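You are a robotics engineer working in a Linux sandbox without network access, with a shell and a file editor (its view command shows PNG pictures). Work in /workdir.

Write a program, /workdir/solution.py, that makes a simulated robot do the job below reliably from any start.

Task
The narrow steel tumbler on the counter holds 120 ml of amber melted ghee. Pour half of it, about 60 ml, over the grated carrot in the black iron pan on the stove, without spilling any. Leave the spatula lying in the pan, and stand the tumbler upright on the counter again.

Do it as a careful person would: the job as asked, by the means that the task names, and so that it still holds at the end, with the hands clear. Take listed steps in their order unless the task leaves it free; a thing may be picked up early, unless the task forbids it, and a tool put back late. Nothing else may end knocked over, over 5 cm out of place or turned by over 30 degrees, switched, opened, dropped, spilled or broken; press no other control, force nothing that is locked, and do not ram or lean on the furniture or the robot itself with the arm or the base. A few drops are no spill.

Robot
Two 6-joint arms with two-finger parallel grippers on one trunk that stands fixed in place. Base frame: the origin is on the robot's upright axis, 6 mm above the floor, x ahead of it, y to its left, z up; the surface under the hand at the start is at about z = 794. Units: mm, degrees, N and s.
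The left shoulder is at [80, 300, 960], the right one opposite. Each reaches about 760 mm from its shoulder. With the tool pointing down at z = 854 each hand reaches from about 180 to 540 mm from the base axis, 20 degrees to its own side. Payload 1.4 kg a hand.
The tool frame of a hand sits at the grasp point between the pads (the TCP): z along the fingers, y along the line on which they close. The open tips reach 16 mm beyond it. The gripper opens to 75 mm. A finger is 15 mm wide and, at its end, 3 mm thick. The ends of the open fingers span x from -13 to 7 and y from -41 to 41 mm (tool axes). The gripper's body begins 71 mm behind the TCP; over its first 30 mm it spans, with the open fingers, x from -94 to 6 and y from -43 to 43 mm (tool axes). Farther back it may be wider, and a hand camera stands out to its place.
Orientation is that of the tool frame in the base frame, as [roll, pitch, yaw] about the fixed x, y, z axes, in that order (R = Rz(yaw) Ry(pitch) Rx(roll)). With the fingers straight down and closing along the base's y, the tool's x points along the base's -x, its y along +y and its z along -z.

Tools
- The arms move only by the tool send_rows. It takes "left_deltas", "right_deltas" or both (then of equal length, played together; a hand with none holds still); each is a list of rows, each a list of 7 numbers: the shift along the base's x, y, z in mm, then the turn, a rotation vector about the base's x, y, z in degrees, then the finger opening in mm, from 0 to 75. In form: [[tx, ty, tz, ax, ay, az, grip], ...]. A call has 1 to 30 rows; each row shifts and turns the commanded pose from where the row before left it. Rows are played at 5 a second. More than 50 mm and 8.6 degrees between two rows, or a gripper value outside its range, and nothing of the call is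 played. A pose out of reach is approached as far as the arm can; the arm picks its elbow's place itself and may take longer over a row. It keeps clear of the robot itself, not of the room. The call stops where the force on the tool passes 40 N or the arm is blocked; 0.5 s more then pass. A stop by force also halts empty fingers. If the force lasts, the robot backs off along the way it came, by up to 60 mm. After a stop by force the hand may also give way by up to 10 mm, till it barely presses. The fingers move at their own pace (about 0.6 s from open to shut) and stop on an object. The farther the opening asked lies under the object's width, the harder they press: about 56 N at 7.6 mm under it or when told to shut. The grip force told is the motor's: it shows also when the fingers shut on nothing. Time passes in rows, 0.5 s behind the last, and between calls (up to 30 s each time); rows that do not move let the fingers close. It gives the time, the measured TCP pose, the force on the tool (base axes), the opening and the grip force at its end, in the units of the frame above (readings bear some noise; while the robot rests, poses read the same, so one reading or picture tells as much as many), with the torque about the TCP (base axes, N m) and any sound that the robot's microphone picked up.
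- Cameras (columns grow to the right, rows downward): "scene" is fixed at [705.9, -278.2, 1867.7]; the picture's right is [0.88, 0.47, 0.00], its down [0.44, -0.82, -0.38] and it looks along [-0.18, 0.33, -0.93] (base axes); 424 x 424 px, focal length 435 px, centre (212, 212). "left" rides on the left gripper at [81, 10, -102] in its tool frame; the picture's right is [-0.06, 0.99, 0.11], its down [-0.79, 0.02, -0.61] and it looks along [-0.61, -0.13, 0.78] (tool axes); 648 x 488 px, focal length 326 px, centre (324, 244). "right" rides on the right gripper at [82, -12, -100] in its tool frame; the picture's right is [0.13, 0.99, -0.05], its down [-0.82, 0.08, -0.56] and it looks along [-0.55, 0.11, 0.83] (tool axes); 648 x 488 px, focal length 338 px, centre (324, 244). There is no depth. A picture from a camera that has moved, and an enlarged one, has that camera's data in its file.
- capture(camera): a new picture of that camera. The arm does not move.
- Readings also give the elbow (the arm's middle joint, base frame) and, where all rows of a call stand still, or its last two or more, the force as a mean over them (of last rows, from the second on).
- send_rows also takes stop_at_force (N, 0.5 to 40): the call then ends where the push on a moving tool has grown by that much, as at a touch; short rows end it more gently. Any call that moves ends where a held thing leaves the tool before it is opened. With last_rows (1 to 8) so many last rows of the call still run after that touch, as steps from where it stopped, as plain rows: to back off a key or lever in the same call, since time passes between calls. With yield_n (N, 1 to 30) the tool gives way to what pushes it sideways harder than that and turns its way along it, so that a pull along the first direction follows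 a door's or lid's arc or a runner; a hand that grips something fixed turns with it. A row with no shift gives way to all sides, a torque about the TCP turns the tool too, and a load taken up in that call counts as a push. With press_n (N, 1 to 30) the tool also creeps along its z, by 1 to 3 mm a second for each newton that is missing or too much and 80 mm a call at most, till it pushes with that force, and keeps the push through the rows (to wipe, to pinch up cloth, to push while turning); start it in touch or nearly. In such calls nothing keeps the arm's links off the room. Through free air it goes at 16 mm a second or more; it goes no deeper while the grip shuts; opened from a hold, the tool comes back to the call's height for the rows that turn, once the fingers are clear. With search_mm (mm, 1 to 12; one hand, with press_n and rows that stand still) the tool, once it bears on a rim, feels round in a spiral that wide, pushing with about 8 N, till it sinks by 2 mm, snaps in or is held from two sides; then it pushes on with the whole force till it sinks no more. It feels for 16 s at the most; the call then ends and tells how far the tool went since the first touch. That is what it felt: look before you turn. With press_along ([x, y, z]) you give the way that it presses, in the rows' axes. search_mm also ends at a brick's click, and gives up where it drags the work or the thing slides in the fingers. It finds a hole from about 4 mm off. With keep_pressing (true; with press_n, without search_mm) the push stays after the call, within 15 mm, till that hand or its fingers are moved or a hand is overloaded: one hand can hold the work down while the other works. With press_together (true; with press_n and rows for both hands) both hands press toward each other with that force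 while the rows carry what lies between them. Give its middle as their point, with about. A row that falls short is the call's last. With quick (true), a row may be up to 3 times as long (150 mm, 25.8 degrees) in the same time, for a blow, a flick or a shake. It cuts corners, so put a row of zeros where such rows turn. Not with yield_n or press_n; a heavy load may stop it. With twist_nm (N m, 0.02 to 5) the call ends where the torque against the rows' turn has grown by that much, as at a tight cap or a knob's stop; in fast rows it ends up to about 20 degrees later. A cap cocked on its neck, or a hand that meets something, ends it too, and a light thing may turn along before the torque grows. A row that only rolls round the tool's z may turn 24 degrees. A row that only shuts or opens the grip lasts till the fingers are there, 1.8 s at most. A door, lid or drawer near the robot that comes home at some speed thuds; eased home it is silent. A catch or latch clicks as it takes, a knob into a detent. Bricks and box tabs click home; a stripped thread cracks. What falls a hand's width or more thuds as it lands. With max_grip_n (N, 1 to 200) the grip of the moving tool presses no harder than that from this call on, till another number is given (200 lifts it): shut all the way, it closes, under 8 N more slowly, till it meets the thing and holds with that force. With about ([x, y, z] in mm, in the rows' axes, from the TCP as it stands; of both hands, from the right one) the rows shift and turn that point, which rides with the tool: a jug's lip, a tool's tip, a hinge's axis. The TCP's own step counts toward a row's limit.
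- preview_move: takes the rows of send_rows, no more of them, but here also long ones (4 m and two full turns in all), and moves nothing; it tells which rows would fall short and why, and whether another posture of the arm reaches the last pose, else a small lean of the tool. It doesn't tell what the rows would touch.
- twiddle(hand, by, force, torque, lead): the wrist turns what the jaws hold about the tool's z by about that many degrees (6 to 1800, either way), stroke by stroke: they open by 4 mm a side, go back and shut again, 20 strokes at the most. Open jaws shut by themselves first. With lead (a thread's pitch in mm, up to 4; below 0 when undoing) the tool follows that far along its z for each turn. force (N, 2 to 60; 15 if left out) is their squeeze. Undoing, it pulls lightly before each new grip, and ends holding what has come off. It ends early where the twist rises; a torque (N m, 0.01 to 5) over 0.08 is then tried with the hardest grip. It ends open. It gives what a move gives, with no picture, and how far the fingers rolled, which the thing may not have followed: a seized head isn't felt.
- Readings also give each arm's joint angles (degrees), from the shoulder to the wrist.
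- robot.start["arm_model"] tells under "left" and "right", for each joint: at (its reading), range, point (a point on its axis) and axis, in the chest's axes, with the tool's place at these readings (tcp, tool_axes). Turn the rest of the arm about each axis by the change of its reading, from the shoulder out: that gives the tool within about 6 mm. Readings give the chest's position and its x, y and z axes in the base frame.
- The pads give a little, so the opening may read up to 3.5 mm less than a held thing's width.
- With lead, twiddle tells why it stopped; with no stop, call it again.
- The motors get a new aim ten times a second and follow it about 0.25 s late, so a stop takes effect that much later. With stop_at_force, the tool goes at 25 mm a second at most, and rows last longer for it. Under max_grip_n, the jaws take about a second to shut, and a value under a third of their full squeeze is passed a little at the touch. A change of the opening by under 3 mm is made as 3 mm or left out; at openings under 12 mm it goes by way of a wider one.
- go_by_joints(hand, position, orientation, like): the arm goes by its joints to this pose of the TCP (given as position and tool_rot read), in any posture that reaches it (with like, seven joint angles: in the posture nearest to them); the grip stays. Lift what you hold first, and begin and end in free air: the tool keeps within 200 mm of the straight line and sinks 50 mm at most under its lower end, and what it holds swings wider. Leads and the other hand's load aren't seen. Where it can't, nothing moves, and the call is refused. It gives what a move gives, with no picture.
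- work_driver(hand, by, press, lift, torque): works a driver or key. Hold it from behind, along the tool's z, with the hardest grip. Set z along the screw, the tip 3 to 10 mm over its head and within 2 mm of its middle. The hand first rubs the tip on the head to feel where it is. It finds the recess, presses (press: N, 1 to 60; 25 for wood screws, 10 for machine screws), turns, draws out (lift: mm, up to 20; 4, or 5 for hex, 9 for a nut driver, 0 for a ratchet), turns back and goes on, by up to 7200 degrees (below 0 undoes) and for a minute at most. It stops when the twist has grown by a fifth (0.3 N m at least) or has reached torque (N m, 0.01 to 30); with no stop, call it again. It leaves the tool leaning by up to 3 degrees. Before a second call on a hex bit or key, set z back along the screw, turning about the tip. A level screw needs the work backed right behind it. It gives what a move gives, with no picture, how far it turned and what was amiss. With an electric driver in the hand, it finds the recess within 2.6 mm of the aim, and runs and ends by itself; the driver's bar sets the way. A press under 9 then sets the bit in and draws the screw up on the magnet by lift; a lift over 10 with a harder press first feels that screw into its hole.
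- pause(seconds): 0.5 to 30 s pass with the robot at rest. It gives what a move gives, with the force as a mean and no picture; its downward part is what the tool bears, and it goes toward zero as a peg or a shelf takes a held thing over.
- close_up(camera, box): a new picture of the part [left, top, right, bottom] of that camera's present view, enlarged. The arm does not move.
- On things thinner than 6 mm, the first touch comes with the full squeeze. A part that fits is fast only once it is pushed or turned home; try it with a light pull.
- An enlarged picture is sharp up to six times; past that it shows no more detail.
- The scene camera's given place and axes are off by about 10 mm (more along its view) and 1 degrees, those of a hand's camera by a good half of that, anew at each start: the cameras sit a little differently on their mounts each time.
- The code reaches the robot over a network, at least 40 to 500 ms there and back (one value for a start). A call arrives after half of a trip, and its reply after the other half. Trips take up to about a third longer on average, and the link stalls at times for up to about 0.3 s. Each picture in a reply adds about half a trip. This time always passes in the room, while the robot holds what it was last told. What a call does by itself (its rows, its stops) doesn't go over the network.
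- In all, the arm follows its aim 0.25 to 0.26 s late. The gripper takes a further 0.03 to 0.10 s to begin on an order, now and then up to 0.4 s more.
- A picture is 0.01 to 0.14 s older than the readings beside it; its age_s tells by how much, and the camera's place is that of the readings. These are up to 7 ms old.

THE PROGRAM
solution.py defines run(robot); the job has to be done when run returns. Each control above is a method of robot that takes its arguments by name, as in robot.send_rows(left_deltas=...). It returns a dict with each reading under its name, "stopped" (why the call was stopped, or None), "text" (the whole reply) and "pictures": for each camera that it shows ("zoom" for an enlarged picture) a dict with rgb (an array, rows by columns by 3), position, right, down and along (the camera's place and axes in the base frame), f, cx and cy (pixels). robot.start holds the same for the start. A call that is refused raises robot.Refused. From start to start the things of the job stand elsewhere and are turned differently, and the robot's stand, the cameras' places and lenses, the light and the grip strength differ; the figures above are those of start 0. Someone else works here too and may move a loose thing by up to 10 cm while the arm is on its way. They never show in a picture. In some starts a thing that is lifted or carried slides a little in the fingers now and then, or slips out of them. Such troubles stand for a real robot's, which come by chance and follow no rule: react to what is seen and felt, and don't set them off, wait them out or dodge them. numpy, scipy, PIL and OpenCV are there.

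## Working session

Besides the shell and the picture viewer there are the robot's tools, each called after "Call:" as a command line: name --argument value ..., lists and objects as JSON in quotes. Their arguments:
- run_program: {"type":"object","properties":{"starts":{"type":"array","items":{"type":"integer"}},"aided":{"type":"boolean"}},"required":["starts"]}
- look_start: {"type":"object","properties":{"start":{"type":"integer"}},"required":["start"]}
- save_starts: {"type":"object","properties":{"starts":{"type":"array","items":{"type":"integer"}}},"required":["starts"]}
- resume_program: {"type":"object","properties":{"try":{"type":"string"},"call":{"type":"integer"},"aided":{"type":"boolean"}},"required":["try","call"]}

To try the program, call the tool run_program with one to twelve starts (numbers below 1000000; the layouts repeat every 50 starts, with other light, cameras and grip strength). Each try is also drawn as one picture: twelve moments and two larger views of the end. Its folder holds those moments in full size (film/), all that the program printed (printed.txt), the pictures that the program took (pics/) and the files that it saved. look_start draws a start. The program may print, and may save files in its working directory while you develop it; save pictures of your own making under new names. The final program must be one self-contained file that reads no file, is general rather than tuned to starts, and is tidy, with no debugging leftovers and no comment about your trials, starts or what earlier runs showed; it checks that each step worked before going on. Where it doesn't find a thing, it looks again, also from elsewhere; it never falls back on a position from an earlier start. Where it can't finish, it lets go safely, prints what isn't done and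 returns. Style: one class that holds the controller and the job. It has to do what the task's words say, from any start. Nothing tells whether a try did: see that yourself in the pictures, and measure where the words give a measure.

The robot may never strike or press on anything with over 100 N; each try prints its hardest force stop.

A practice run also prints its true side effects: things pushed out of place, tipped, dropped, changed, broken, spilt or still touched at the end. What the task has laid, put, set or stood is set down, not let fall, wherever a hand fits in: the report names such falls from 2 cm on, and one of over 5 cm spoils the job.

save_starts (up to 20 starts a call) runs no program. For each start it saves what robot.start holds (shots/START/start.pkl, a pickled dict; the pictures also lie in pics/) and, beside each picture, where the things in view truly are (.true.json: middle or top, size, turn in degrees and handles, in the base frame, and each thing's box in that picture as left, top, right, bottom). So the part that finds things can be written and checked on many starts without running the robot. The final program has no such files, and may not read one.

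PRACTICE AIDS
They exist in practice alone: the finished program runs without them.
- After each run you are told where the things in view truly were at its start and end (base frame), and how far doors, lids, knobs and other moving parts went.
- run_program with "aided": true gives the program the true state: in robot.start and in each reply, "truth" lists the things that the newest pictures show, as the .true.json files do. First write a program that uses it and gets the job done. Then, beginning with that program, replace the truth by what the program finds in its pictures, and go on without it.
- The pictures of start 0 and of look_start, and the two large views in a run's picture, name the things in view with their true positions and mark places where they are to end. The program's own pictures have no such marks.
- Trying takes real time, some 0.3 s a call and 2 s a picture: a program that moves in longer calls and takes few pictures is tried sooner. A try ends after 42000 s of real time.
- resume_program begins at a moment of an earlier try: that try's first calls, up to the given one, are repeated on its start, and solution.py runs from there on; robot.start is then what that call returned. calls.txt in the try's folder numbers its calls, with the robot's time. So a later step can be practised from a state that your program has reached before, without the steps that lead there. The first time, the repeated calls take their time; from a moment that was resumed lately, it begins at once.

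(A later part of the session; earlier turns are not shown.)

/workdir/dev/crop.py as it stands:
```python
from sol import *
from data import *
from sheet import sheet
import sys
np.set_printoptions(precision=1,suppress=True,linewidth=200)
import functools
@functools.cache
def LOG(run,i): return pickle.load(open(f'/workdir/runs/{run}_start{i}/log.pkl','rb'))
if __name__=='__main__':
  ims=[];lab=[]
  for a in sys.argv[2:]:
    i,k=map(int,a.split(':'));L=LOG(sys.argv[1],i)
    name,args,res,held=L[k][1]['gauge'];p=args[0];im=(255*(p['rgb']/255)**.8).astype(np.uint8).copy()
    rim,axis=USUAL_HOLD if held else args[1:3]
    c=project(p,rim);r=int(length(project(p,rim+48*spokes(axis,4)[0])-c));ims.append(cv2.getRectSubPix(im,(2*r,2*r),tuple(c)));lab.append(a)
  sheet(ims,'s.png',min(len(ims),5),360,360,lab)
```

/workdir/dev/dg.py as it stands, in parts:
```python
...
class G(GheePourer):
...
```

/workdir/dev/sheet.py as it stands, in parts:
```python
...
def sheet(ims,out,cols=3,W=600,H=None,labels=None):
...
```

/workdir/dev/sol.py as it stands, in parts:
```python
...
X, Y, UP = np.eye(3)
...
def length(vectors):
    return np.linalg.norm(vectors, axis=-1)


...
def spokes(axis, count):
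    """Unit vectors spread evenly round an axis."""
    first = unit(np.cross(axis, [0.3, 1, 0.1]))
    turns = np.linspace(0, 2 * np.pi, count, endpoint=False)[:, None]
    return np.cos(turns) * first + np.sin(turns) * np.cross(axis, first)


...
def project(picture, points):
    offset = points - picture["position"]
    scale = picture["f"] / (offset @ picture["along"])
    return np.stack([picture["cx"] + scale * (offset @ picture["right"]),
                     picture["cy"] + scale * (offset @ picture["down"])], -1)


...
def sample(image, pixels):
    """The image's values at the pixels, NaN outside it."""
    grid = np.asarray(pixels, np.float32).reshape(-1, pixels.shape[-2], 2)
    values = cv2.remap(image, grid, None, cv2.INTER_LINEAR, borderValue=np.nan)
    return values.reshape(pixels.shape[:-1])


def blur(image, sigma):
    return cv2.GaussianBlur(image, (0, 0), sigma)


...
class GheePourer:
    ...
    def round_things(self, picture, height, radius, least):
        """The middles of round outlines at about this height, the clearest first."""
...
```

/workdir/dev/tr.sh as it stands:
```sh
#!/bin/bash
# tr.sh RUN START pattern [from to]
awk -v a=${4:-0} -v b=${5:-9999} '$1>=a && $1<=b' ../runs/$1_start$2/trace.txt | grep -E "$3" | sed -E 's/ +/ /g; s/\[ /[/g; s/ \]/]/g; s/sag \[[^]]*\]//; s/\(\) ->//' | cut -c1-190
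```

```bash
cd /workdir/dev; ./tr.sh 014 119 'survey' 0 8; python sm.py 014 118 120 138 102 | sed -E 's/P\[[^]]*\] //g'; python sm.py 014 127 129 108 111 117 125 137 | grep -oE '^[0-9]+ :|[0-9]+@[0-9]+/[0-9]+ land [-0-9,]+|H[0-9]+<[^ ]* rooms \[\([0-9]+, [0-9]+' | tr '\n' ' '; for i in 127 129 108 111 117 118 120 125 137 138 102; do ./tr.sh 014 $i survey | grep -v raised | head -1 | sed -E 's/.*foot/foot/; s/\.[0-9]?//g'; done
```

```text
7 t7 survey pan [758.3 -42.8 1020.1] foot [501.5 -541.5 901.] pots (([624. -620. 1006.] 88) ([584. -374. 983.] 48) ([740. -272. 983.] 48) ([528. -474. 983.] 48))
118 : H21<-6,0,34|1,-0>119 H24<-6,0,33|1,-0>119 (right 103 sh 3,27,2) H28<-6,0,33|1,-0>119 H65<-4,1,34|0,1>119 H69<-4,1,34|0,1>118 (right -99 sh 2,32,3) H73<-4,1,34|0,1>118 H109<-6,0,33|1,-1>119 H113<-6,0,33|1,-1>118 (right -107 sh 2,32,3) H117<-6,0,33|1,-1>119 H151<-6,0,35|1,-0>119 H154<-6,0,35|1,-0>119 (right -115 sh 2,32,4) H158<-6,0,35|1,-0>119 H192<-7,1,33|1,0>119 H196<-7,1,33|1,0>119 (right -115 sh 2,32,4) 200:NONE 201:NONE 202:NONE 202:!see_held 118@15/15 H239<-5,0,34|1,0>119 H242<-5,0,34|1,0>119 (right 115 sh 4,28,4) H246<-5,-0,34|1,0>118 H282<-6,-0,36|1,-1>117 H286<-6,0,36|1,-1>117 (left -115 sh 5,20,5) 121@29/27 m123 123@33/36 m124 124@40/43 m125 123@47/50 123@51/54 119@54/58 101@60/61 77@65/66 58@69/70 land -65,27 <-7,-0,36> H319<-7,0,42|-0,0>53 rooms [(22, 219), (31, 301), (33, 55)] 

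120 : H25<-6,0,37|0,-0>119 H29<-6,0,37|0,-0>119 (right -91 sh -18,15,9) H33<-6,-0,37|0,-1>120 H67<-5,-0,37|1,0>119 H70<-1,-0,25|8,0>117 (left 115 sh -8,4,2) H103<-6,-0,37|1,0>119 H107<-2,0,26|7,0>113 (left 115 sh -8,4,2) H141<-7,-0,35|1,0>119 H145<-6,-0,35|1,0>119 (left 115 sh -8,4,1) 121@27/26 m147 119@32/35 m145 116@41/42 m143 116@47/48 113@51/52 111@56/56 101@58/59 87@62/64 69@66/67 61@67/68 51@66/68 land -49,26 <-8,1,51> H182<-8,0,52|-5,0>58 rooms [(27, 159), (29, 161), (30, 165)] 

138 : H21<-7,0,34|1,1>119 H24<-7,0,34|1,1>119 (right 95 sh -22,-20,18) H28<-7,-0,34|1,1>119 H61<-6,1,35|1,-0>117 H65<-6,0,35|1,-0>117 (left -115 sh -24,-29,9) 119@26/27 m138 124@34/36 m140 123@41/43 m140 122@46/49 123@50/53 118@54/57 108@58/60 83@64/65 67@66/67 61@67/68 57@67/68 land -64,14 <-6,-0,34> H102<-6,0,35|1,-0>55 rooms [(22, 13), (27, 85), (29, 81)] 

102 : H23<-5,0,38|0,-0>119 H27<-5,0,38|0,-0>118 (right 111 sh 6,12,-12) H31<-5,0,38|0,-0>119 H65<-6,-0,35|1,-0>117 H69<-6,0,36|0,0>117 (left -115 sh -1,-6,-2) 123@28/28 m127 123@34/37 m128 124@41/44 m128 123@47/50 122@52/54 116@55/58 98@60/63 69@66/68 59@67/69 54@67/69 land -75,13 <-7,-0,35> H103<-6,0,35|0,0>51 rooms [(23, 86), (27, 84), (30, 82)] 

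127 : 57@66/67 land -94,5 H92<-9,-0,37|-0,-2>59 rooms [(11, 45 129 : 60@66/67 land -64,16 H71<-6,0,44|-2,1>63 rooms [(23, 51 108 : 58@66/67 land -54,24 H108<-6,1,44|-1,0>61 rooms [(19, 85 111 : 58@63/68 land -51,38 H59<-2,-0,32|1,0>63 rooms [(29, 44 117 : 55@66/68 land -51,26 H68<-4,-0,36|-0,2>61 rooms [(6, 15 125 : 59@66/67 land -66,15 H112<-6,1,36|0,2>61 rooms [(18, 13 137 : 58@66/67 land -60,47 H63<-8,1,41|-0,1>64 rooms [(19, 44 foot [432 72 780] pots (([700 320 862] 48))
foot [419 -218 829] pots (([584 -510 934] 88))
foot [345 -71 817] pots (([582 -242 922] 88) ([400 -368 899] 48) ([378 -466 899] 48))
foot [437 -128 814] pots (([736 -258 919] 88) ([602 -446 896] 48))
foot [394 -140 801] pots (([650 -302 906] 88) ([510 -474 883] 48))
foot [390 -207 797] pots (([706 -304 902] 88) ([566 -484 879] 48) ([698 -462 879] 48))
foot [426 -208 789] pots (([642 -242 894] 88) ([726 -444 871] 48) ([544 -432 871] 48) ([496 -532 871] 48))
foot [325 -158 832] pots (([640 -286 937] 88) ([410 -406 914] 48) ([588 -446 914] 48))
foot [382 -109 810] pots (([680 -342 915] 88) ([526 -420 892] 48) ([662 -44 892] 48))
foot [351 -153 795] pots (([598 -234 900] 88) ([644 -396 877] 48) ([474 -336 877] 48))
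foot [336 -113 815] pots (([550 -262 920] 88) ([520 -452 897] 48) ([394 -452 897] 48))
```

```bash
cd /workdir/dev; ./tr.sh 014 118 'survey|best_place' | sed -E 's/\.[0-9]*//g'| head -22; ./tr.sh 014 118 'move|gauge' 196 204;  ./tr.sh 014 127 'best_pour|see_pan' 50 80 | tail -2; ./tr.sh 014 117 'move|see_st' 10 17;  cat > t36.py <<'E'
from dg import *
L=LOG('014',119);ims=[]
for k,(t,r) in enumerate(L[:9]): print(k,t,r.get('args') if 'box' in r.get('args',()) else '',r.get('gauge',[0,0,0])[2])
view=L[5][1]['pictures']['scene'];s=G();tops=s.round_things(view,1020-209+97,35,.25)
colour = np.log(blur(view["rgb"].astype(np.float32), 0.7) + 6);amber = colour[..., 0] - colour[..., 2];disc = np.arange(4, 37, 4)[:, None, None] * spokes(UP, 24)
print(s.round_things(view,1020-209+97,35,.33)[:,:2].tolist())
for top in tops:
    if length(top[:2]-[376,-177])<50:
        t=sample(amber,project(view,top+disc));print(top,np.percentile(t,88)-np.median(t[-1]))
c=project(view,np.array([380,-190,908.]))
sheet([view['rgb'],cv2.getRectSubPix(view['rgb'],(60,60),tuple(c)),L[7][1]['pictures']['zoom']['rgb'],LOG('014',118)[200][1]['pictures']['right']['rgb'][:424,112:536]],'s.png',4,424,424,['','','',''])
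E
python t36.py
```

```text
7 t8 survey pan [747 30 1004] foot [390 -207 797] pots (([706 -304 902] 88) ([566 -484 879] 48) ([698 -462 879] 48))
24 t33 best_place((right 1) (left 1)) -> ([429 -166 797] 115) 
47 t62 survey pan [748 31 1004] foot [431 -168 795] pots (([706 -304 900] 88) ([564 -486 877] 48) ([700 -464 877] 48))
69 t94 best_place((right -1) (left 1)) -> ([431 -168 795] -99) 
92 t126 survey pan [748 31 1004] foot [433 -169 795] pots (([706 -304 900] 88) ([566 -484 877] 48) ([700 -464 877] 48))
113 t158 best_place((right -1) (left 1)) -> ([433 -169 795] -115) 
134 t189 survey pan [747 31 1004] foot [435 -165 796] pots (([706 -306 901] 88) ([566 -484 878] 48) ([698 -462 878] 48))
154 t221 best_place((right -1) (left 1)) -> ([435 -165 796] -115) 
176 t255 survey pan [747 31 1004] foot [437 -164 795] pots (([706 -306 900] 88) ([566 -484 877] 48) ([700 -464 877] 48))
196 t286 best_place((right -1) (left 1)) -> ([437 -164 795] -115) 
202 t291 best_place((right -1)) -> ([437 -164 795] -115) 
225 t329 survey pan [747 30 1004] foot [440 -163 795] pots (([706 -306 900] 88) ([566 -484 877] 48) ([698 -462 877] 48))
242 t354 best_place((right 1) (left -1)) -> ([358 -85 795] 115) 
242 t354 best_place((right 1) (left 1)) -> ([440 -163 795] 115) 
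264 t384 survey pan [747 31 1004] foot [361 -87 795] pots ()
286 t412 best_place((left -1)) -> ([361 -87 795] -115) 
338 t495 survey pan [748 30 1004] foot [365 -92 796] pots ()
196 t286 gauge ([-6.6 0.7 33.2] u[0.9 0. 57.3] 118.86) tilt 1.0 true 1
197 t289 move(right [42.5 335.7 976.5 71.7 -42.6 -114.8] 20) -> err [1. 3.5 3.1]  room 60
198 t290 move(right [44.2 348.5 982.3 71.6 -42.9 -114.9] 20) -> err [1.7 -2.6 4.6]  room 55
199 t291 move(right [43. 346.5 976.9 71.5 -43.2 -115.] 20) -> err [-0.6 3.1 2.]  room 57
200 t291 gauge 
201 t291 gauge 
202 t291 gauge 
203 t295 move(right [44.1 331.7 972.8 71.5 -43. -115.1] 20) -> err [-0. -3.9 -8.1]  room 71
204 t296 move(right [44.6 339.9 981.2 71.5 -43.2 -115.] 20) -> err [-1.3 -2.8 -1.5]  room 62
66 t104 see_pan stand [458.8 84.6 801.4] shift [48.1 20.8 -21.3] lean [4.9 -2.8 5.] gap 62.6 score 0
66 t104 best_pour(left -1) -> (90.26 (-1 85 -5 [660.9 123.1 1110.6])) 
10 t18 move(left [-77.3 465.8 1048.9 80.8 44.3 103.] 35) -> err [-0.2 1.5 1.8]  room 34
12 t18 see_standing(55) -> ([4.7 1.3 82.3] u[-1.5 -5. 57.1]) stand [375.4 -149.3 813.] shift [0. 0. 0.] lean [3.3 -1.7 3.3] gap 75.0
13 t21 move(left [-75.6 466.9 1001.9 75.9 45.2 103.]) -> err [-2.3 -4.8 2.7]  room 8
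14 t21 see_standing(15) -> ([23. -10.3 43.8] u[0. 0.5 57.3]) stand [375.6 -144.4 812.2] shift [0. 0. 0.] lean [3.4 -1.7 3.4] gap 75.0
15 t22 move(left [-75.4 462.5 1001.1 75.9 45.2 103.]) -> err [-1.5 0.9 -10.8]  room 6
16 t22 see_standing(15) -> ([33.7 0.6 32.9] u[-0.2 -1.3 57.3]) stand [376.8 -143.2 813.8] shift [0. 0. 0.] lean [3.4 -1.8 3.4] gap 75.0
17 t23 move(left [-75.2 462. 1002.6 75.8 45.2 103.]) -> err [0.8 1.5 -8.4]  room 11
0 start  0
1 move  0
2 move  0
3 move  0
4 move  0
5 survey  0
6 find_pan {'camera': 'scene', 'box': [43, 121, 274, 353]} 0
7 survey {'camera': 'scene', 'box': [156, 16, 213, 73]} (array([ 501.5, -541.5,  998. ]), array([-0.,  0.,  1.]), array([-0.,  0.,  1.]), np.float64(245.2816015781496))
8 survey  0
[[390.0, -180.0], [484.0, -620.0], [572.0, -432.0], [688.0, -466.0], [652.0, -724.0], [514.0, -532.0], [766.0, -662.0], [846.0, -666.0], [210.0, -644.0], [276.0, -536.0], [236.0, 46.0]]
[ 390. -180.  908.] 0.12095093
```

View /workdir/dev/s.png

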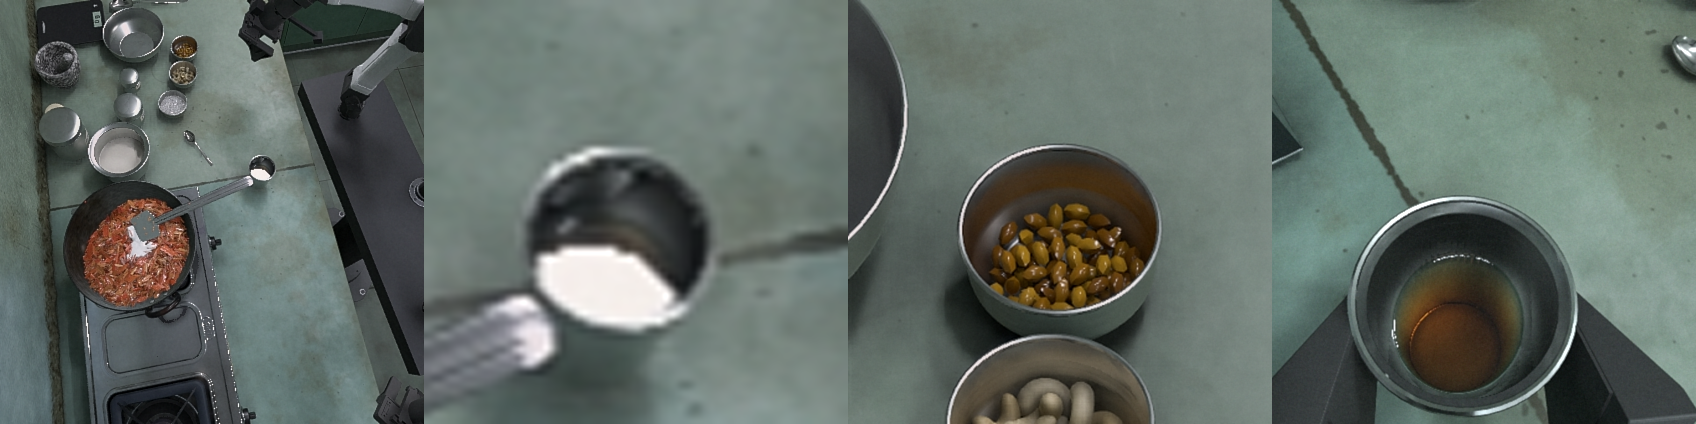

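```bash
cd /workdir/dev; wc sol.py; sed -n 1,420p sol.py
```

```text
 1017  6304 51773 sol.py
"""Pour half of the ghee from the steel tumbler over the carrot in the pan.

The tumbler is taken from the side with the fingers slanting down, so that the hand's camera
looks straight into it. That camera guides the grasp and gauges the ghee, upright and tilted.

A posture is [bearing, reach, height, pitch, swing, roll]: the wrist's place about the arm's
upright axis, the last link's angle under the horizontal, and the last two joints. Units are
mm, degrees and ml.
"""
import contextlib
import itertools

import cv2
import numpy as np
from scipy.ndimage import gaussian_filter1d
from scipy.optimize import brentq, least_squares
from scipy.spatial.transform import Rotation

X, Y, UP = np.eye(3)
SIDES = {"left": 1, "right": -1}

# The arm, and balls (x, y, z, radius in the tool frame) that cover the hand.
SHOULDER, UPPER_ARM, FOREARM, LAST_LINK = (20, 960), 264, 252.2, 74
WRIST = np.array([-44, 0, -166.25])
MAX_SPAN, MAX_ROLL = 515, 115
HAND_BALLS = np.array(
    [(x, side * y, z, r) for side in (1, -1) for x, y, z, r in (
        (0, 40, 8, 8), (-10, 43, -20, 16), (-8, 50, -58, 16), (-45, 48, -45, 16),
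        (-88, 50, -62, 16), (-8, 30, -83, 14), (-80, 30, -83, 14))]
    + [(-44, 0, -110, 30), (-44, 0, -145, 30), (-44, 0, -175, 36), (-80, 0, -107, 18),
       (20, 0, -111, 8), (50, 0, -111, 8), (88, 0, -111, 24)], float)
HAND_OUTLINE = np.array([(6, 62, -47), (-50, 70, -90)])
FINGER_EDGES = np.array([
    [(6, 37, 10), (6, 40.8, -45)], [(-9, 37.5, 9.5), (-45, 37.5, -40)],
    [(6, 41, 12), (6, 44.8, -8)], [(6, 45.5, -12), (6, 60, -47)],
    [(5, 37.5, 14.2), (-5, 37.5, 14)], [(6, 42, -62), (6, 58, -62)]])

# The tumbler. Levels count from its inner floor.
RIM_RADIUS, RIM_HEIGHT, DEPTH = 36.2, 97, 96
FLOOR_RADIUS, NECK_RADIUS, NECK_LEVEL = 25.2, 33.2, 91
TAPER = (NECK_RADIUS - FLOOR_RADIUS) / NECK_LEVEL
SEAM_RADIUS, REFRACTIVE_INDEX = 24.4, 1.35
PORTION = 60

# The grasp: the tumbler's axis and the level way ahead, in the tool frame.
SLANT = np.radians(45)
AXIS = np.array([np.cos(SLANT), 0, -np.sin(SLANT)])
AHEAD = np.cross(AXIS, Y)
GRIP_HEIGHT, GRIP_DEPTH, GRIP_FORCE, OPEN, LIFT = 61, 6, 30, 75, 16
USUAL_HOLD = (RIM_HEIGHT - GRIP_HEIGHT) * AXIS - GRIP_DEPTH * AHEAD, AXIS
APPROACH = ((90, 100), (50, 48), (23, 21), (0, 0))  # behind and above the grasp
TUMBLER_BALLS = np.array([[*USUAL_HOLD[0] - below * AXIS, r] for below, r in ((74, 31), (41, 33), (9, 39))])

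# The cooker, from the middle of the pan's rim, with x toward the wall.
PAN_RADIUS, PAN_HEIGHT, CARROT_DEPTH = 148, 209, 18
SPATULA = np.array([[-10.0, -30, -15], [-303, -89, 38]])
PAN_HANDLE = np.array([[-84, 130, 0], [-91, 142, 34], [-64, 166, 49], [-30, 155, 36], [-22, 152, -1]])
KNOB = np.array([-196, 0, -154])
STOVE_MIDDLE, STOVE_HALF = np.array([-14, 221, -161]), np.array([160, 374, 48])
ROUGH_COUNTER = 794
AMPLE_ROOM, ENOUGH_ROOM = 40, 24
THROW, FARTHEST_LANDING = 8, 118
ROUNDS = 8


def unit(vectors):
    return vectors / np.linalg.norm(vectors, axis=-1, keepdims=True)


def length(vectors):
    return np.linalg.norm(vectors, axis=-1)


def angle(a, b):
    return np.degrees(np.arccos(np.clip(a @ b, -1, 1)))


def spokes(axis, count):
    """Unit vectors spread evenly round an axis."""
    first = unit(np.cross(axis, [0.3, 1, 0.1]))
    turns = np.linspace(0, 2 * np.pi, count, endpoint=False)[:, None]
    return np.cos(turns) * first + np.sin(turns) * np.cross(axis, first)


def tipped(axis, angles):
    """An axis tipped by two small angles at right angles to each other."""
    return unit(axis + np.radians(angles) @ spokes(axis, 4)[:2])


def lattice(step, counts):
    """A grid of offsets, so many steps to either side along each axis."""
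    counts = np.broadcast_to(counts, 3)
    return step * (np.indices(2 * counts + 1).reshape(3, -1).T - counts)


def box_distance(excess):
    """Signed distance from a box or cylinder, given how far a point is beyond each face."""
    return length(np.maximum(excess, 0)) + np.minimum(excess.max(-1), 0)


def post_distance(points, top, radius):
    offset = points - top
    return box_distance(np.stack([length(offset[..., :2]) - radius, offset[..., 2]], -1))


def rod_distance(points, a, b):
    along = np.clip((points - a) @ (b - a) / length(b - a) ** 2, 0, 1)
    return length(points - a - along[..., None] * (b - a))


def project(picture, points):
    offset = points - picture["position"]
    scale = picture["f"] / (offset @ picture["along"])
    return np.stack([picture["cx"] + scale * (offset @ picture["right"]),
                     picture["cy"] + scale * (offset @ picture["down"])], -1)


def rays(picture, pixels):
    return picture["along"] + ((pixels[..., :1] - picture["cx"]) * picture["right"]
                               + (pixels[..., 1:] - picture["cy"]) * picture["down"]) / picture["f"]


def on_plane(picture, pixels, point, normal):
    ways = rays(picture, pixels)
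    reach = ((point - picture["position"]) @ normal) / (ways @ normal)
    return picture["position"] + ways * reach[..., None]


def sample(image, pixels):
    """The image's values at the pixels, NaN outside it."""
    grid = np.asarray(pixels, np.float32).reshape(-1, pixels.shape[-2], 2)
    values = cv2.remap(image, grid, None, cv2.INTER_LINEAR, borderValue=np.nan)
    return values.reshape(pixels.shape[:-1])


def blur(image, sigma):
    return cv2.GaussianBlur(image, (0, 0), sigma)


def brightness(picture):
    return np.log(picture["rgb"].astype(np.float32).mean(2) + 12)


def outlines(mask, speck):
    mask = cv2.morphologyEx(mask.astype(np.uint8), cv2.MORPH_OPEN, np.ones((speck, speck)))
    return [c[:, 0] for c in cv2.findContours(mask, cv2.RETR_EXTERNAL, cv2.CHAIN_APPROX_NONE)[0]]


class GheePourer:
    """The controller and the job. A step that fails its check raises RuntimeError."""

    def __init__(self, robot):
        self.robot = robot
        self.reply = robot.start
        self.random = np.random.default_rng(0)
        self.aim = {hand: self.posture(hand) for hand in SIDES}
        self.sag = {hand: np.zeros(6) for hand in SIDES}  # the aim less the posture reached
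        self.parked = {hand: np.array([30.0 * side, 250, 1200, 60, 0, 0]) for hand, side in SIDES.items()}
        self.camera_shift = {}
        self.shift = np.zeros(3)  # a place by the arm's readings less that by the scene camera
        self.lean = np.zeros(3)  # turns the true upright into the one by the arm's readings
        self.pan = self.cooker_axes = self.foot = None  # by the scene camera
        self.pots = []
        self.hand = self.picture = None  # the arm at work and its camera's last picture
        self.stand = None  # the tumbler's place and the lean there, while the hand is at it
        self.held = None  # the held tumbler's rim and axis, in the tool frame
        self.squeeze = 0  # the opening that holds it
        self.plan = None  # the way to pour, while the tumbler is over the pan
        self.unfinished = []  # the hand and side of each round that did not come to its end
        self.full = None  # the ml gauged before pouring
        self.remaining = 2 * PORTION

    # Kinematics. These take one posture or any array of them.

    @staticmethod
    def arm_base(hand):
        return np.array([60.0, 300 * SIDES[hand], 0])

    @staticmethod
    def wrist_axes(posture):
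        """The way outward, the last link's way, the swing's axis and the tool's axes."""
        bearing, pitch, swing, roll = (np.radians(posture[..., k, None]) for k in (0, 3, 4, 5))
        outward = np.cos(bearing) * X + np.sin(bearing) * Y
        across = np.cross(UP, outward)
        link = np.cos(pitch) * outward - np.sin(pitch) * UP
        hinge = np.cross(link, across)
        z = np.cos(swing) * link + np.sin(swing) * across
        x = np.sin(roll) * np.cross(hinge, z) - np.cos(roll) * hinge
        return outward, link, hinge, np.stack([x, np.cross(z, x), z], -1)

    def tool_pose(self, hand, posture):
        outward, _, _, axes = self.wrist_axes(posture)
        wrist = self.arm_base(hand) + posture[..., 1:2] * outward + posture[..., 2:3] * UP
        return wrist - axes @ WRIST, axes

    def read_pose(self, hand):
        axes = Rotation.from_euler("xyz", self.reply[hand + "_tool_rot"], degrees=True)
        return np.array(self.reply[hand + "_position"], float), axes.as_matrix()

    def posture(self, hand):
        """The posture that the arm reads."""
        place, axes = self.read_pose(hand)
        x, _, z = axes.T
        wrist = place + axes @ WRIST - self.arm_base(hand)
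        outward = unit(wrist * [1, 1, 0])
        across = np.cross(UP, outward)
        hinge = unit(np.cross(z, across))
        bearing, *hand_angles = np.degrees([
            np.arctan2(wrist[1], wrist[0]), np.arctan2(-z[2], z @ outward),
            np.arcsin(z @ across), np.arctan2(x @ np.cross(hinge, z), -x @ hinge)])
        return np.array([bearing, wrist @ outward, wrist[2], *hand_angles])

    def posture_for(self, hand, point, place, upward, roll):
        """The posture that puts a point of the tool at a place, with a way of the tool upward."""
        cos, sin = np.cos(np.radians(roll)), np.sin(np.radians(roll))
        pitch = np.degrees(np.arccos(sin * upward[1] - cos * upward[0]))
        swing = np.degrees(np.arctan2(sin * upward[0] + cos * upward[1], -upward[2]))
        lever = self.wrist_axes(np.array([0, 0, 0, pitch, swing, roll]))[3] @ (point - WRIST)
        x, y, z = np.moveaxis(place - self.arm_base(hand), -1, 0)
        reach = np.sqrt(np.maximum(x * x + y * y - lever[1] ** 2, 0))
        bearing = np.degrees(np.arctan2(y, x) - np.arctan2(lever[1], reach))
        parts = np.broadcast_arrays(bearing, reach - lever[0], z - lever[2], pitch, swing, roll)
        return np.stack(parts, -1)

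    @staticmethod
    def arm_shape(posture):
        """The upper arm's angle from upright (radians), and about how many mm the joints spare."""
        pitch = np.radians(posture[..., 3])
        out = posture[..., 1] - SHOULDER[0] - LAST_LINK * np.cos(pitch)
        up = posture[..., 2] - SHOULDER[1] + LAST_LINK * np.sin(pitch)
        span = np.hypot(out, up)
        bend = (span ** 2 - UPPER_ARM ** 2 - FOREARM ** 2) / (2 * UPPER_ARM * FOREARM)
        elbow = np.arccos(np.clip(bend, -1, 1))
        upper = np.arctan2(out, up) - np.arctan2(FOREARM * np.sin(elbow),
                                                 UPPER_ARM + FOREARM * np.cos(elbow))
        wrist = np.degrees(pitch - upper - elbow) + 90
        return upper, np.min([MAX_SPAN - span, span - 150, 2 * (101 - wrist), 2 * (wrist + 74)], 0)

    @staticmethod
    def within_reach(posture, spare=0):
        """The posture, drawn in as far as the stretched arm needs."""
        pitch = np.radians(posture[..., 3])
        up = posture[..., 2] - SHOULDER[1] + LAST_LINK * np.sin(pitch)
        out = np.sqrt(np.maximum((MAX_SPAN - spare) ** 2 - up ** 2, 0))
        posture = posture.copy()
        posture[..., 1] = np.minimum(posture[..., 1], SHOULDER[0] + out + LAST_LINK * np.cos(pitch))
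        posture[..., 5] = np.clip(posture[..., 5], -MAX_ROLL - 1, MAX_ROLL + 1)
        return posture

    # Motion.

    def send(self, hand, rows, **options):
        opening = OPEN if self.held is None else self.squeeze
        rows = [[*map(float, row), opening] for row in rows]
        self.reply = self.robot.send_rows(**{hand + "_deltas": rows}, **options)

    def play(self, hand, rows):
        """Send rows; if they end early, take up the aim from where the arm is."""
        for first in range(0, len(rows), 30):
            self.send(hand, rows[first:first + 30])
            stop = self.reply["stopped"] or "out of reach" in self.reply["text"] and "out of reach"
            if stop:
                self.aim[hand] = self.posture(hand) + self.sag[hand]
            self.take_up_slack()
            if stop:
                raise RuntimeError(f"the {hand} arm stopped: {stop}")

    def take_up_slack(self):
        """Narrow the grip where a slide of the tapered tumbler has left it loose."""
        while self.grips() and self.reply[self.hand + "_finger_gap"] < self.squeeze + 1.5:
            self.squeeze -= 3
            self.send(self.hand, np.zeros((2, 6)))

    def drive(self, hand, aim, speed):
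        """Lead the aim to a posture, kept within the joints' ranges, at speed mm a row."""
        aim = self.within_reach(aim)
        change = aim - self.aim[hand]
        travel = max(length(change * [9, 1, 1, 3, 3, 1]), 5 * length(change * [1, 0, 0, 1, 1, 1]))
        count = int(travel / speed) + 1
        places, axes = self.tool_pose(hand, np.linspace(self.aim[hand], aim, count + 1))
        turns = Rotation.from_matrix(axes[1:] @ axes[:-1].transpose(0, 2, 1)).as_rotvec(degrees=True)
        rows = []
        for row in np.hstack([np.diff(places, axis=0), turns]):
            parts = int(max(length(row[:3]) / 48, length(row[3:]) / 8)) + 1
            rows += [row / parts] * parts
        self.aim[hand] = aim
        self.play(hand, rows)

    def move(self, hand, posture, speed=12, settle=0):
        """Go to a posture, learning how far the soft joints stay behind their aim."""
        for _ in range(settle + 1):
            self.drive(hand, posture + self.sag[hand], speed)
            self.sag[hand] += 0.8 * (self.aim[hand] - self.posture(hand) - self.sag[hand])
            miss = length(self.read_pose(hand)[0] - self.tool_pose(hand, posture)[0])
            if miss < 3:
                return
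        if miss > 45:
            raise RuntimeError(f"the {hand} hand is {miss:.0f} mm off its aim")

    def travel(self, hand, goal):
        """Go to a posture by way of two others, chosen for room on a short way."""
        start = self.posture(hand)
        best = np.array([[0, 0, 40, 0.3], [0, 0, 40, 0.7]])
        for spread in (1, 1, 0.5, 0.25, 0.12):
            tries = best + spread * self.random.normal(size=(80, 2, 4)) * [15, 80, 80, 0.3]
            tries[0] = best
            vias = start + np.clip(tries[..., 3:], 0, 1) * (goal - start)
            vias[..., :3] += tries[..., :3]
            knots = np.insert(np.insert(vias, 0, start, axis=1), 3, goal, axis=1)
            legs = np.diff(knots, axis=1)
            path = knots[:, :-1, None] + np.linspace(0.04, 1, 14)[:, None] * legs[:, :, None]
            room = self.room(hand, path, self.held is not None, travelling=True)
            strain = np.maximum(8 - self.arm_shape(path)[1], 0)
            toll = 1 + (np.maximum(65 - room, 0) / 15) ** 3 + strain ** 2
            costs = (toll.mean(2) * length(legs * [7, 1, 1, 2, 2, 1])).sum(1)
            choice = costs.argmin()
            best = tries[choice]
        if room[choice].min() < min(8, room[choice, 0, 0] - 3, room[choice, -1, -1] - 3):
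            raise RuntimeError("there is no free way for the arm")
        for knot in knots[choice, 1:]:
            self.move(hand, knot, 35 if self.held is None else 20)

    # Planning.

    def room(self, hand, posture, holding, travelling=False):
        """The least distance between the arm in a posture and the things round it."""
        outward, link, hinge, axes = self.wrist_axes(posture)
        wrist = self.arm_base(hand) + posture[..., 1:2] * outward + posture[..., 2:3] * UP
        knuckle = wrist - LAST_LINK * link
        upper = self.arm_shape(posture)[0][..., None]
        elbow = (self.arm_base(hand) + (SHOULDER[0] + UPPER_ARM * np.sin(upper)) * outward
                 + (SHOULDER[1] + UPPER_ARM * np.cos(upper)) * UP)
        arm = [wrist + 62 * hinge, (wrist + knuckle) / 2 + 30 * hinge]
        arm += [knuckle + (elbow - knuckle) * part for part in (0, 0.25, 0.5)]
        balls = np.vstack([HAND_BALLS * [1, 0.88, 1, 1], TUMBLER_BALLS]) if holding else HAND_BALLS
        points = wrist[..., None, :] + (balls[:, :3] - WRIST) @ np.swapaxes(axes, -1, -2)
        points = np.concatenate([points, np.stack(arm, -2)], -2)
        seen = points - self.shift
        local = (seen - self.pan) @ self.cooker_axes
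        distances = [
            box_distance(abs(points - 863 * UP) - [192, 415, 32]),
            post_distance(points, self.arm_base(hand) * [1, -1, 1] + 1250 * UP, 70),
            box_distance(abs(local - STOVE_MIDDLE) - STOVE_HALF),
            np.maximum(length(local - 70 * UP) - 165, local[..., 2] - 7),
            length(local - KNOB) - 24,
            rod_distance(local, *SPATULA) - 10]
        distances += [rod_distance(local, a, b) - 8 for a, b in zip(PAN_HANDLE, PAN_HANDLE[1:])]
        distances += [post_distance(seen, top, radius) for top, radius in self.pots]
        if travelling:
            distances.append(seen[..., 2] - self.foot[2] + 35)
            if not holding:
                distances.append(post_distance(seen, self.foot + RIM_HEIGHT * UP, 130) + 15)
        return (np.min(distances, 0) - np.append(balls[:, 3], [40] * len(arm))).min(-1)

    def beside(self, hand, foot, roll, behind=0, above=0):
        """The posture behind and above the grasp of a tumbler that stands at foot."""
        rim, axis = self.held or USUAL_HOLD
        point = rim - (RIM_HEIGHT + above) * axis + behind * AHEAD
        return self.posture_for(hand, point, foot, unit(axis + np.cross(self.lean, axis)), roll)

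    def best_grasp(self, hand, side, feet):
        """The room and the roll of the best grasp from one side, for tumblers at these places."""
        rolls = side * np.arange(MAX_ROLL, 59, -4)
        rooms = []
        for roll in rolls:
            way = np.array([self.beside(hand, feet + self.shift, roll, *step)
                            for step in (*APPROACH, (0, LIFT))])
            room = np.minimum(self.room(hand, way, False), 2 * self.arm_shape(way)[1] - 10)
            room[0] -= 8
            rooms.append(np.minimum(room.min(0), AMPLE_ROOM))
        return np.max(rooms, 0), rolls[np.argmax(rooms, 0)]

    def best_place(self, *grasps):
        """A free place between the stove and the counter's edge that suits all these grasps."""
        here = (self.foot - self.pan) @ self.cooker_axes
        local = here + 20 * np.mgrid[-12:13, -12:31, 0:1].reshape(3, -1).T
        local = local[(abs(local[:, 0] + 370) < 85) & (abs(local[:, 1] - 20) < 220)]
        feet = self.pan + local @ self.cooker_axes.T
        fits = [self.best_grasp(hand, side, feet) for hand, side in grasps]
        room = np.min([room for room, _ in fits]
                      + [post_distance(feet, top, radius) - 50 for top, radius in self.pots], 0)
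        best = np.argmax(room - 0.03 * length(feet - self.foot))
        return feet[best], fits[0][1][best]

    def tilted(self, hand, plan, tilt):
        """The posture at a tilt, with the lip as near the planned spot as the arm reaches.

        Until the ghee nears the lip, the hand stays farther back and higher.
        """
        side, heading, swing, spot = plan
        lip, spout, axis = self.spout(side, heading)
        upward = np.cos(np.radians(tilt)) * axis - np.sin(np.radians(tilt)) * spout
        upward = unit(upward + np.cross(self.lean, upward))
        share = np.clip(-np.tan(np.radians(swing)) * upward[2] / length(upward[:2]), -1, 1)
        roll = 180 - np.degrees(np.arcsin(share) + np.arctan2(side * upward[1], upward[0]))
        early = max(self.brim_tilt(self.remaining) - 3 - tilt, 0)
        place = spot + self.shift + 3 * early * UP
        posture = self.posture_for(hand, lip, place, upward, side * min(roll, MAX_ROLL))
        posture = self.within_reach(posture + self.sag[hand], 1.5) - self.sag[hand]
        return posture - [0, 2 * early, 0, 0, 0, 0]

    def spout(self, side, heading):
        """In the tool frame: the lip that pours, the way from the axis to it, and the axis."""
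        rim, axis = self.held or USUAL_HOLD
        way = np.cos(np.radians(heading)) * AHEAD - side * np.sin(np.radians(heading)) * Y
        way = unit(way - (way @ axis) * axis)
        return rim + RIM_RADIUS * way, way, axis

    def landing(self, plan, place, axes):
        """Where the ghee comes down from a pose of the tool, from the middle of the pan."""
        lip, _, axis = self.spout(*plan[:2])
        stream = place + axes @ (lip + THROW * axis)
        return ((stream - self.shift - self.pan) @ self.cooker_axes)[..., :2]

    def best_pour(self, hand, side):
        """The merit (below 0: unfit) and the plan of a low pour, well inside the carrot."""
        local = np.mgrid[-90:1:10, -70:71:10, 60:121:10].reshape(3, -1).T.astype(float)
        local = local[abs(length(local[:, :2]) - 72) < 20]
        spots = self.pan + local @ self.cooker_axes.T
        onset = self.brim_tilt(self.remaining)
```

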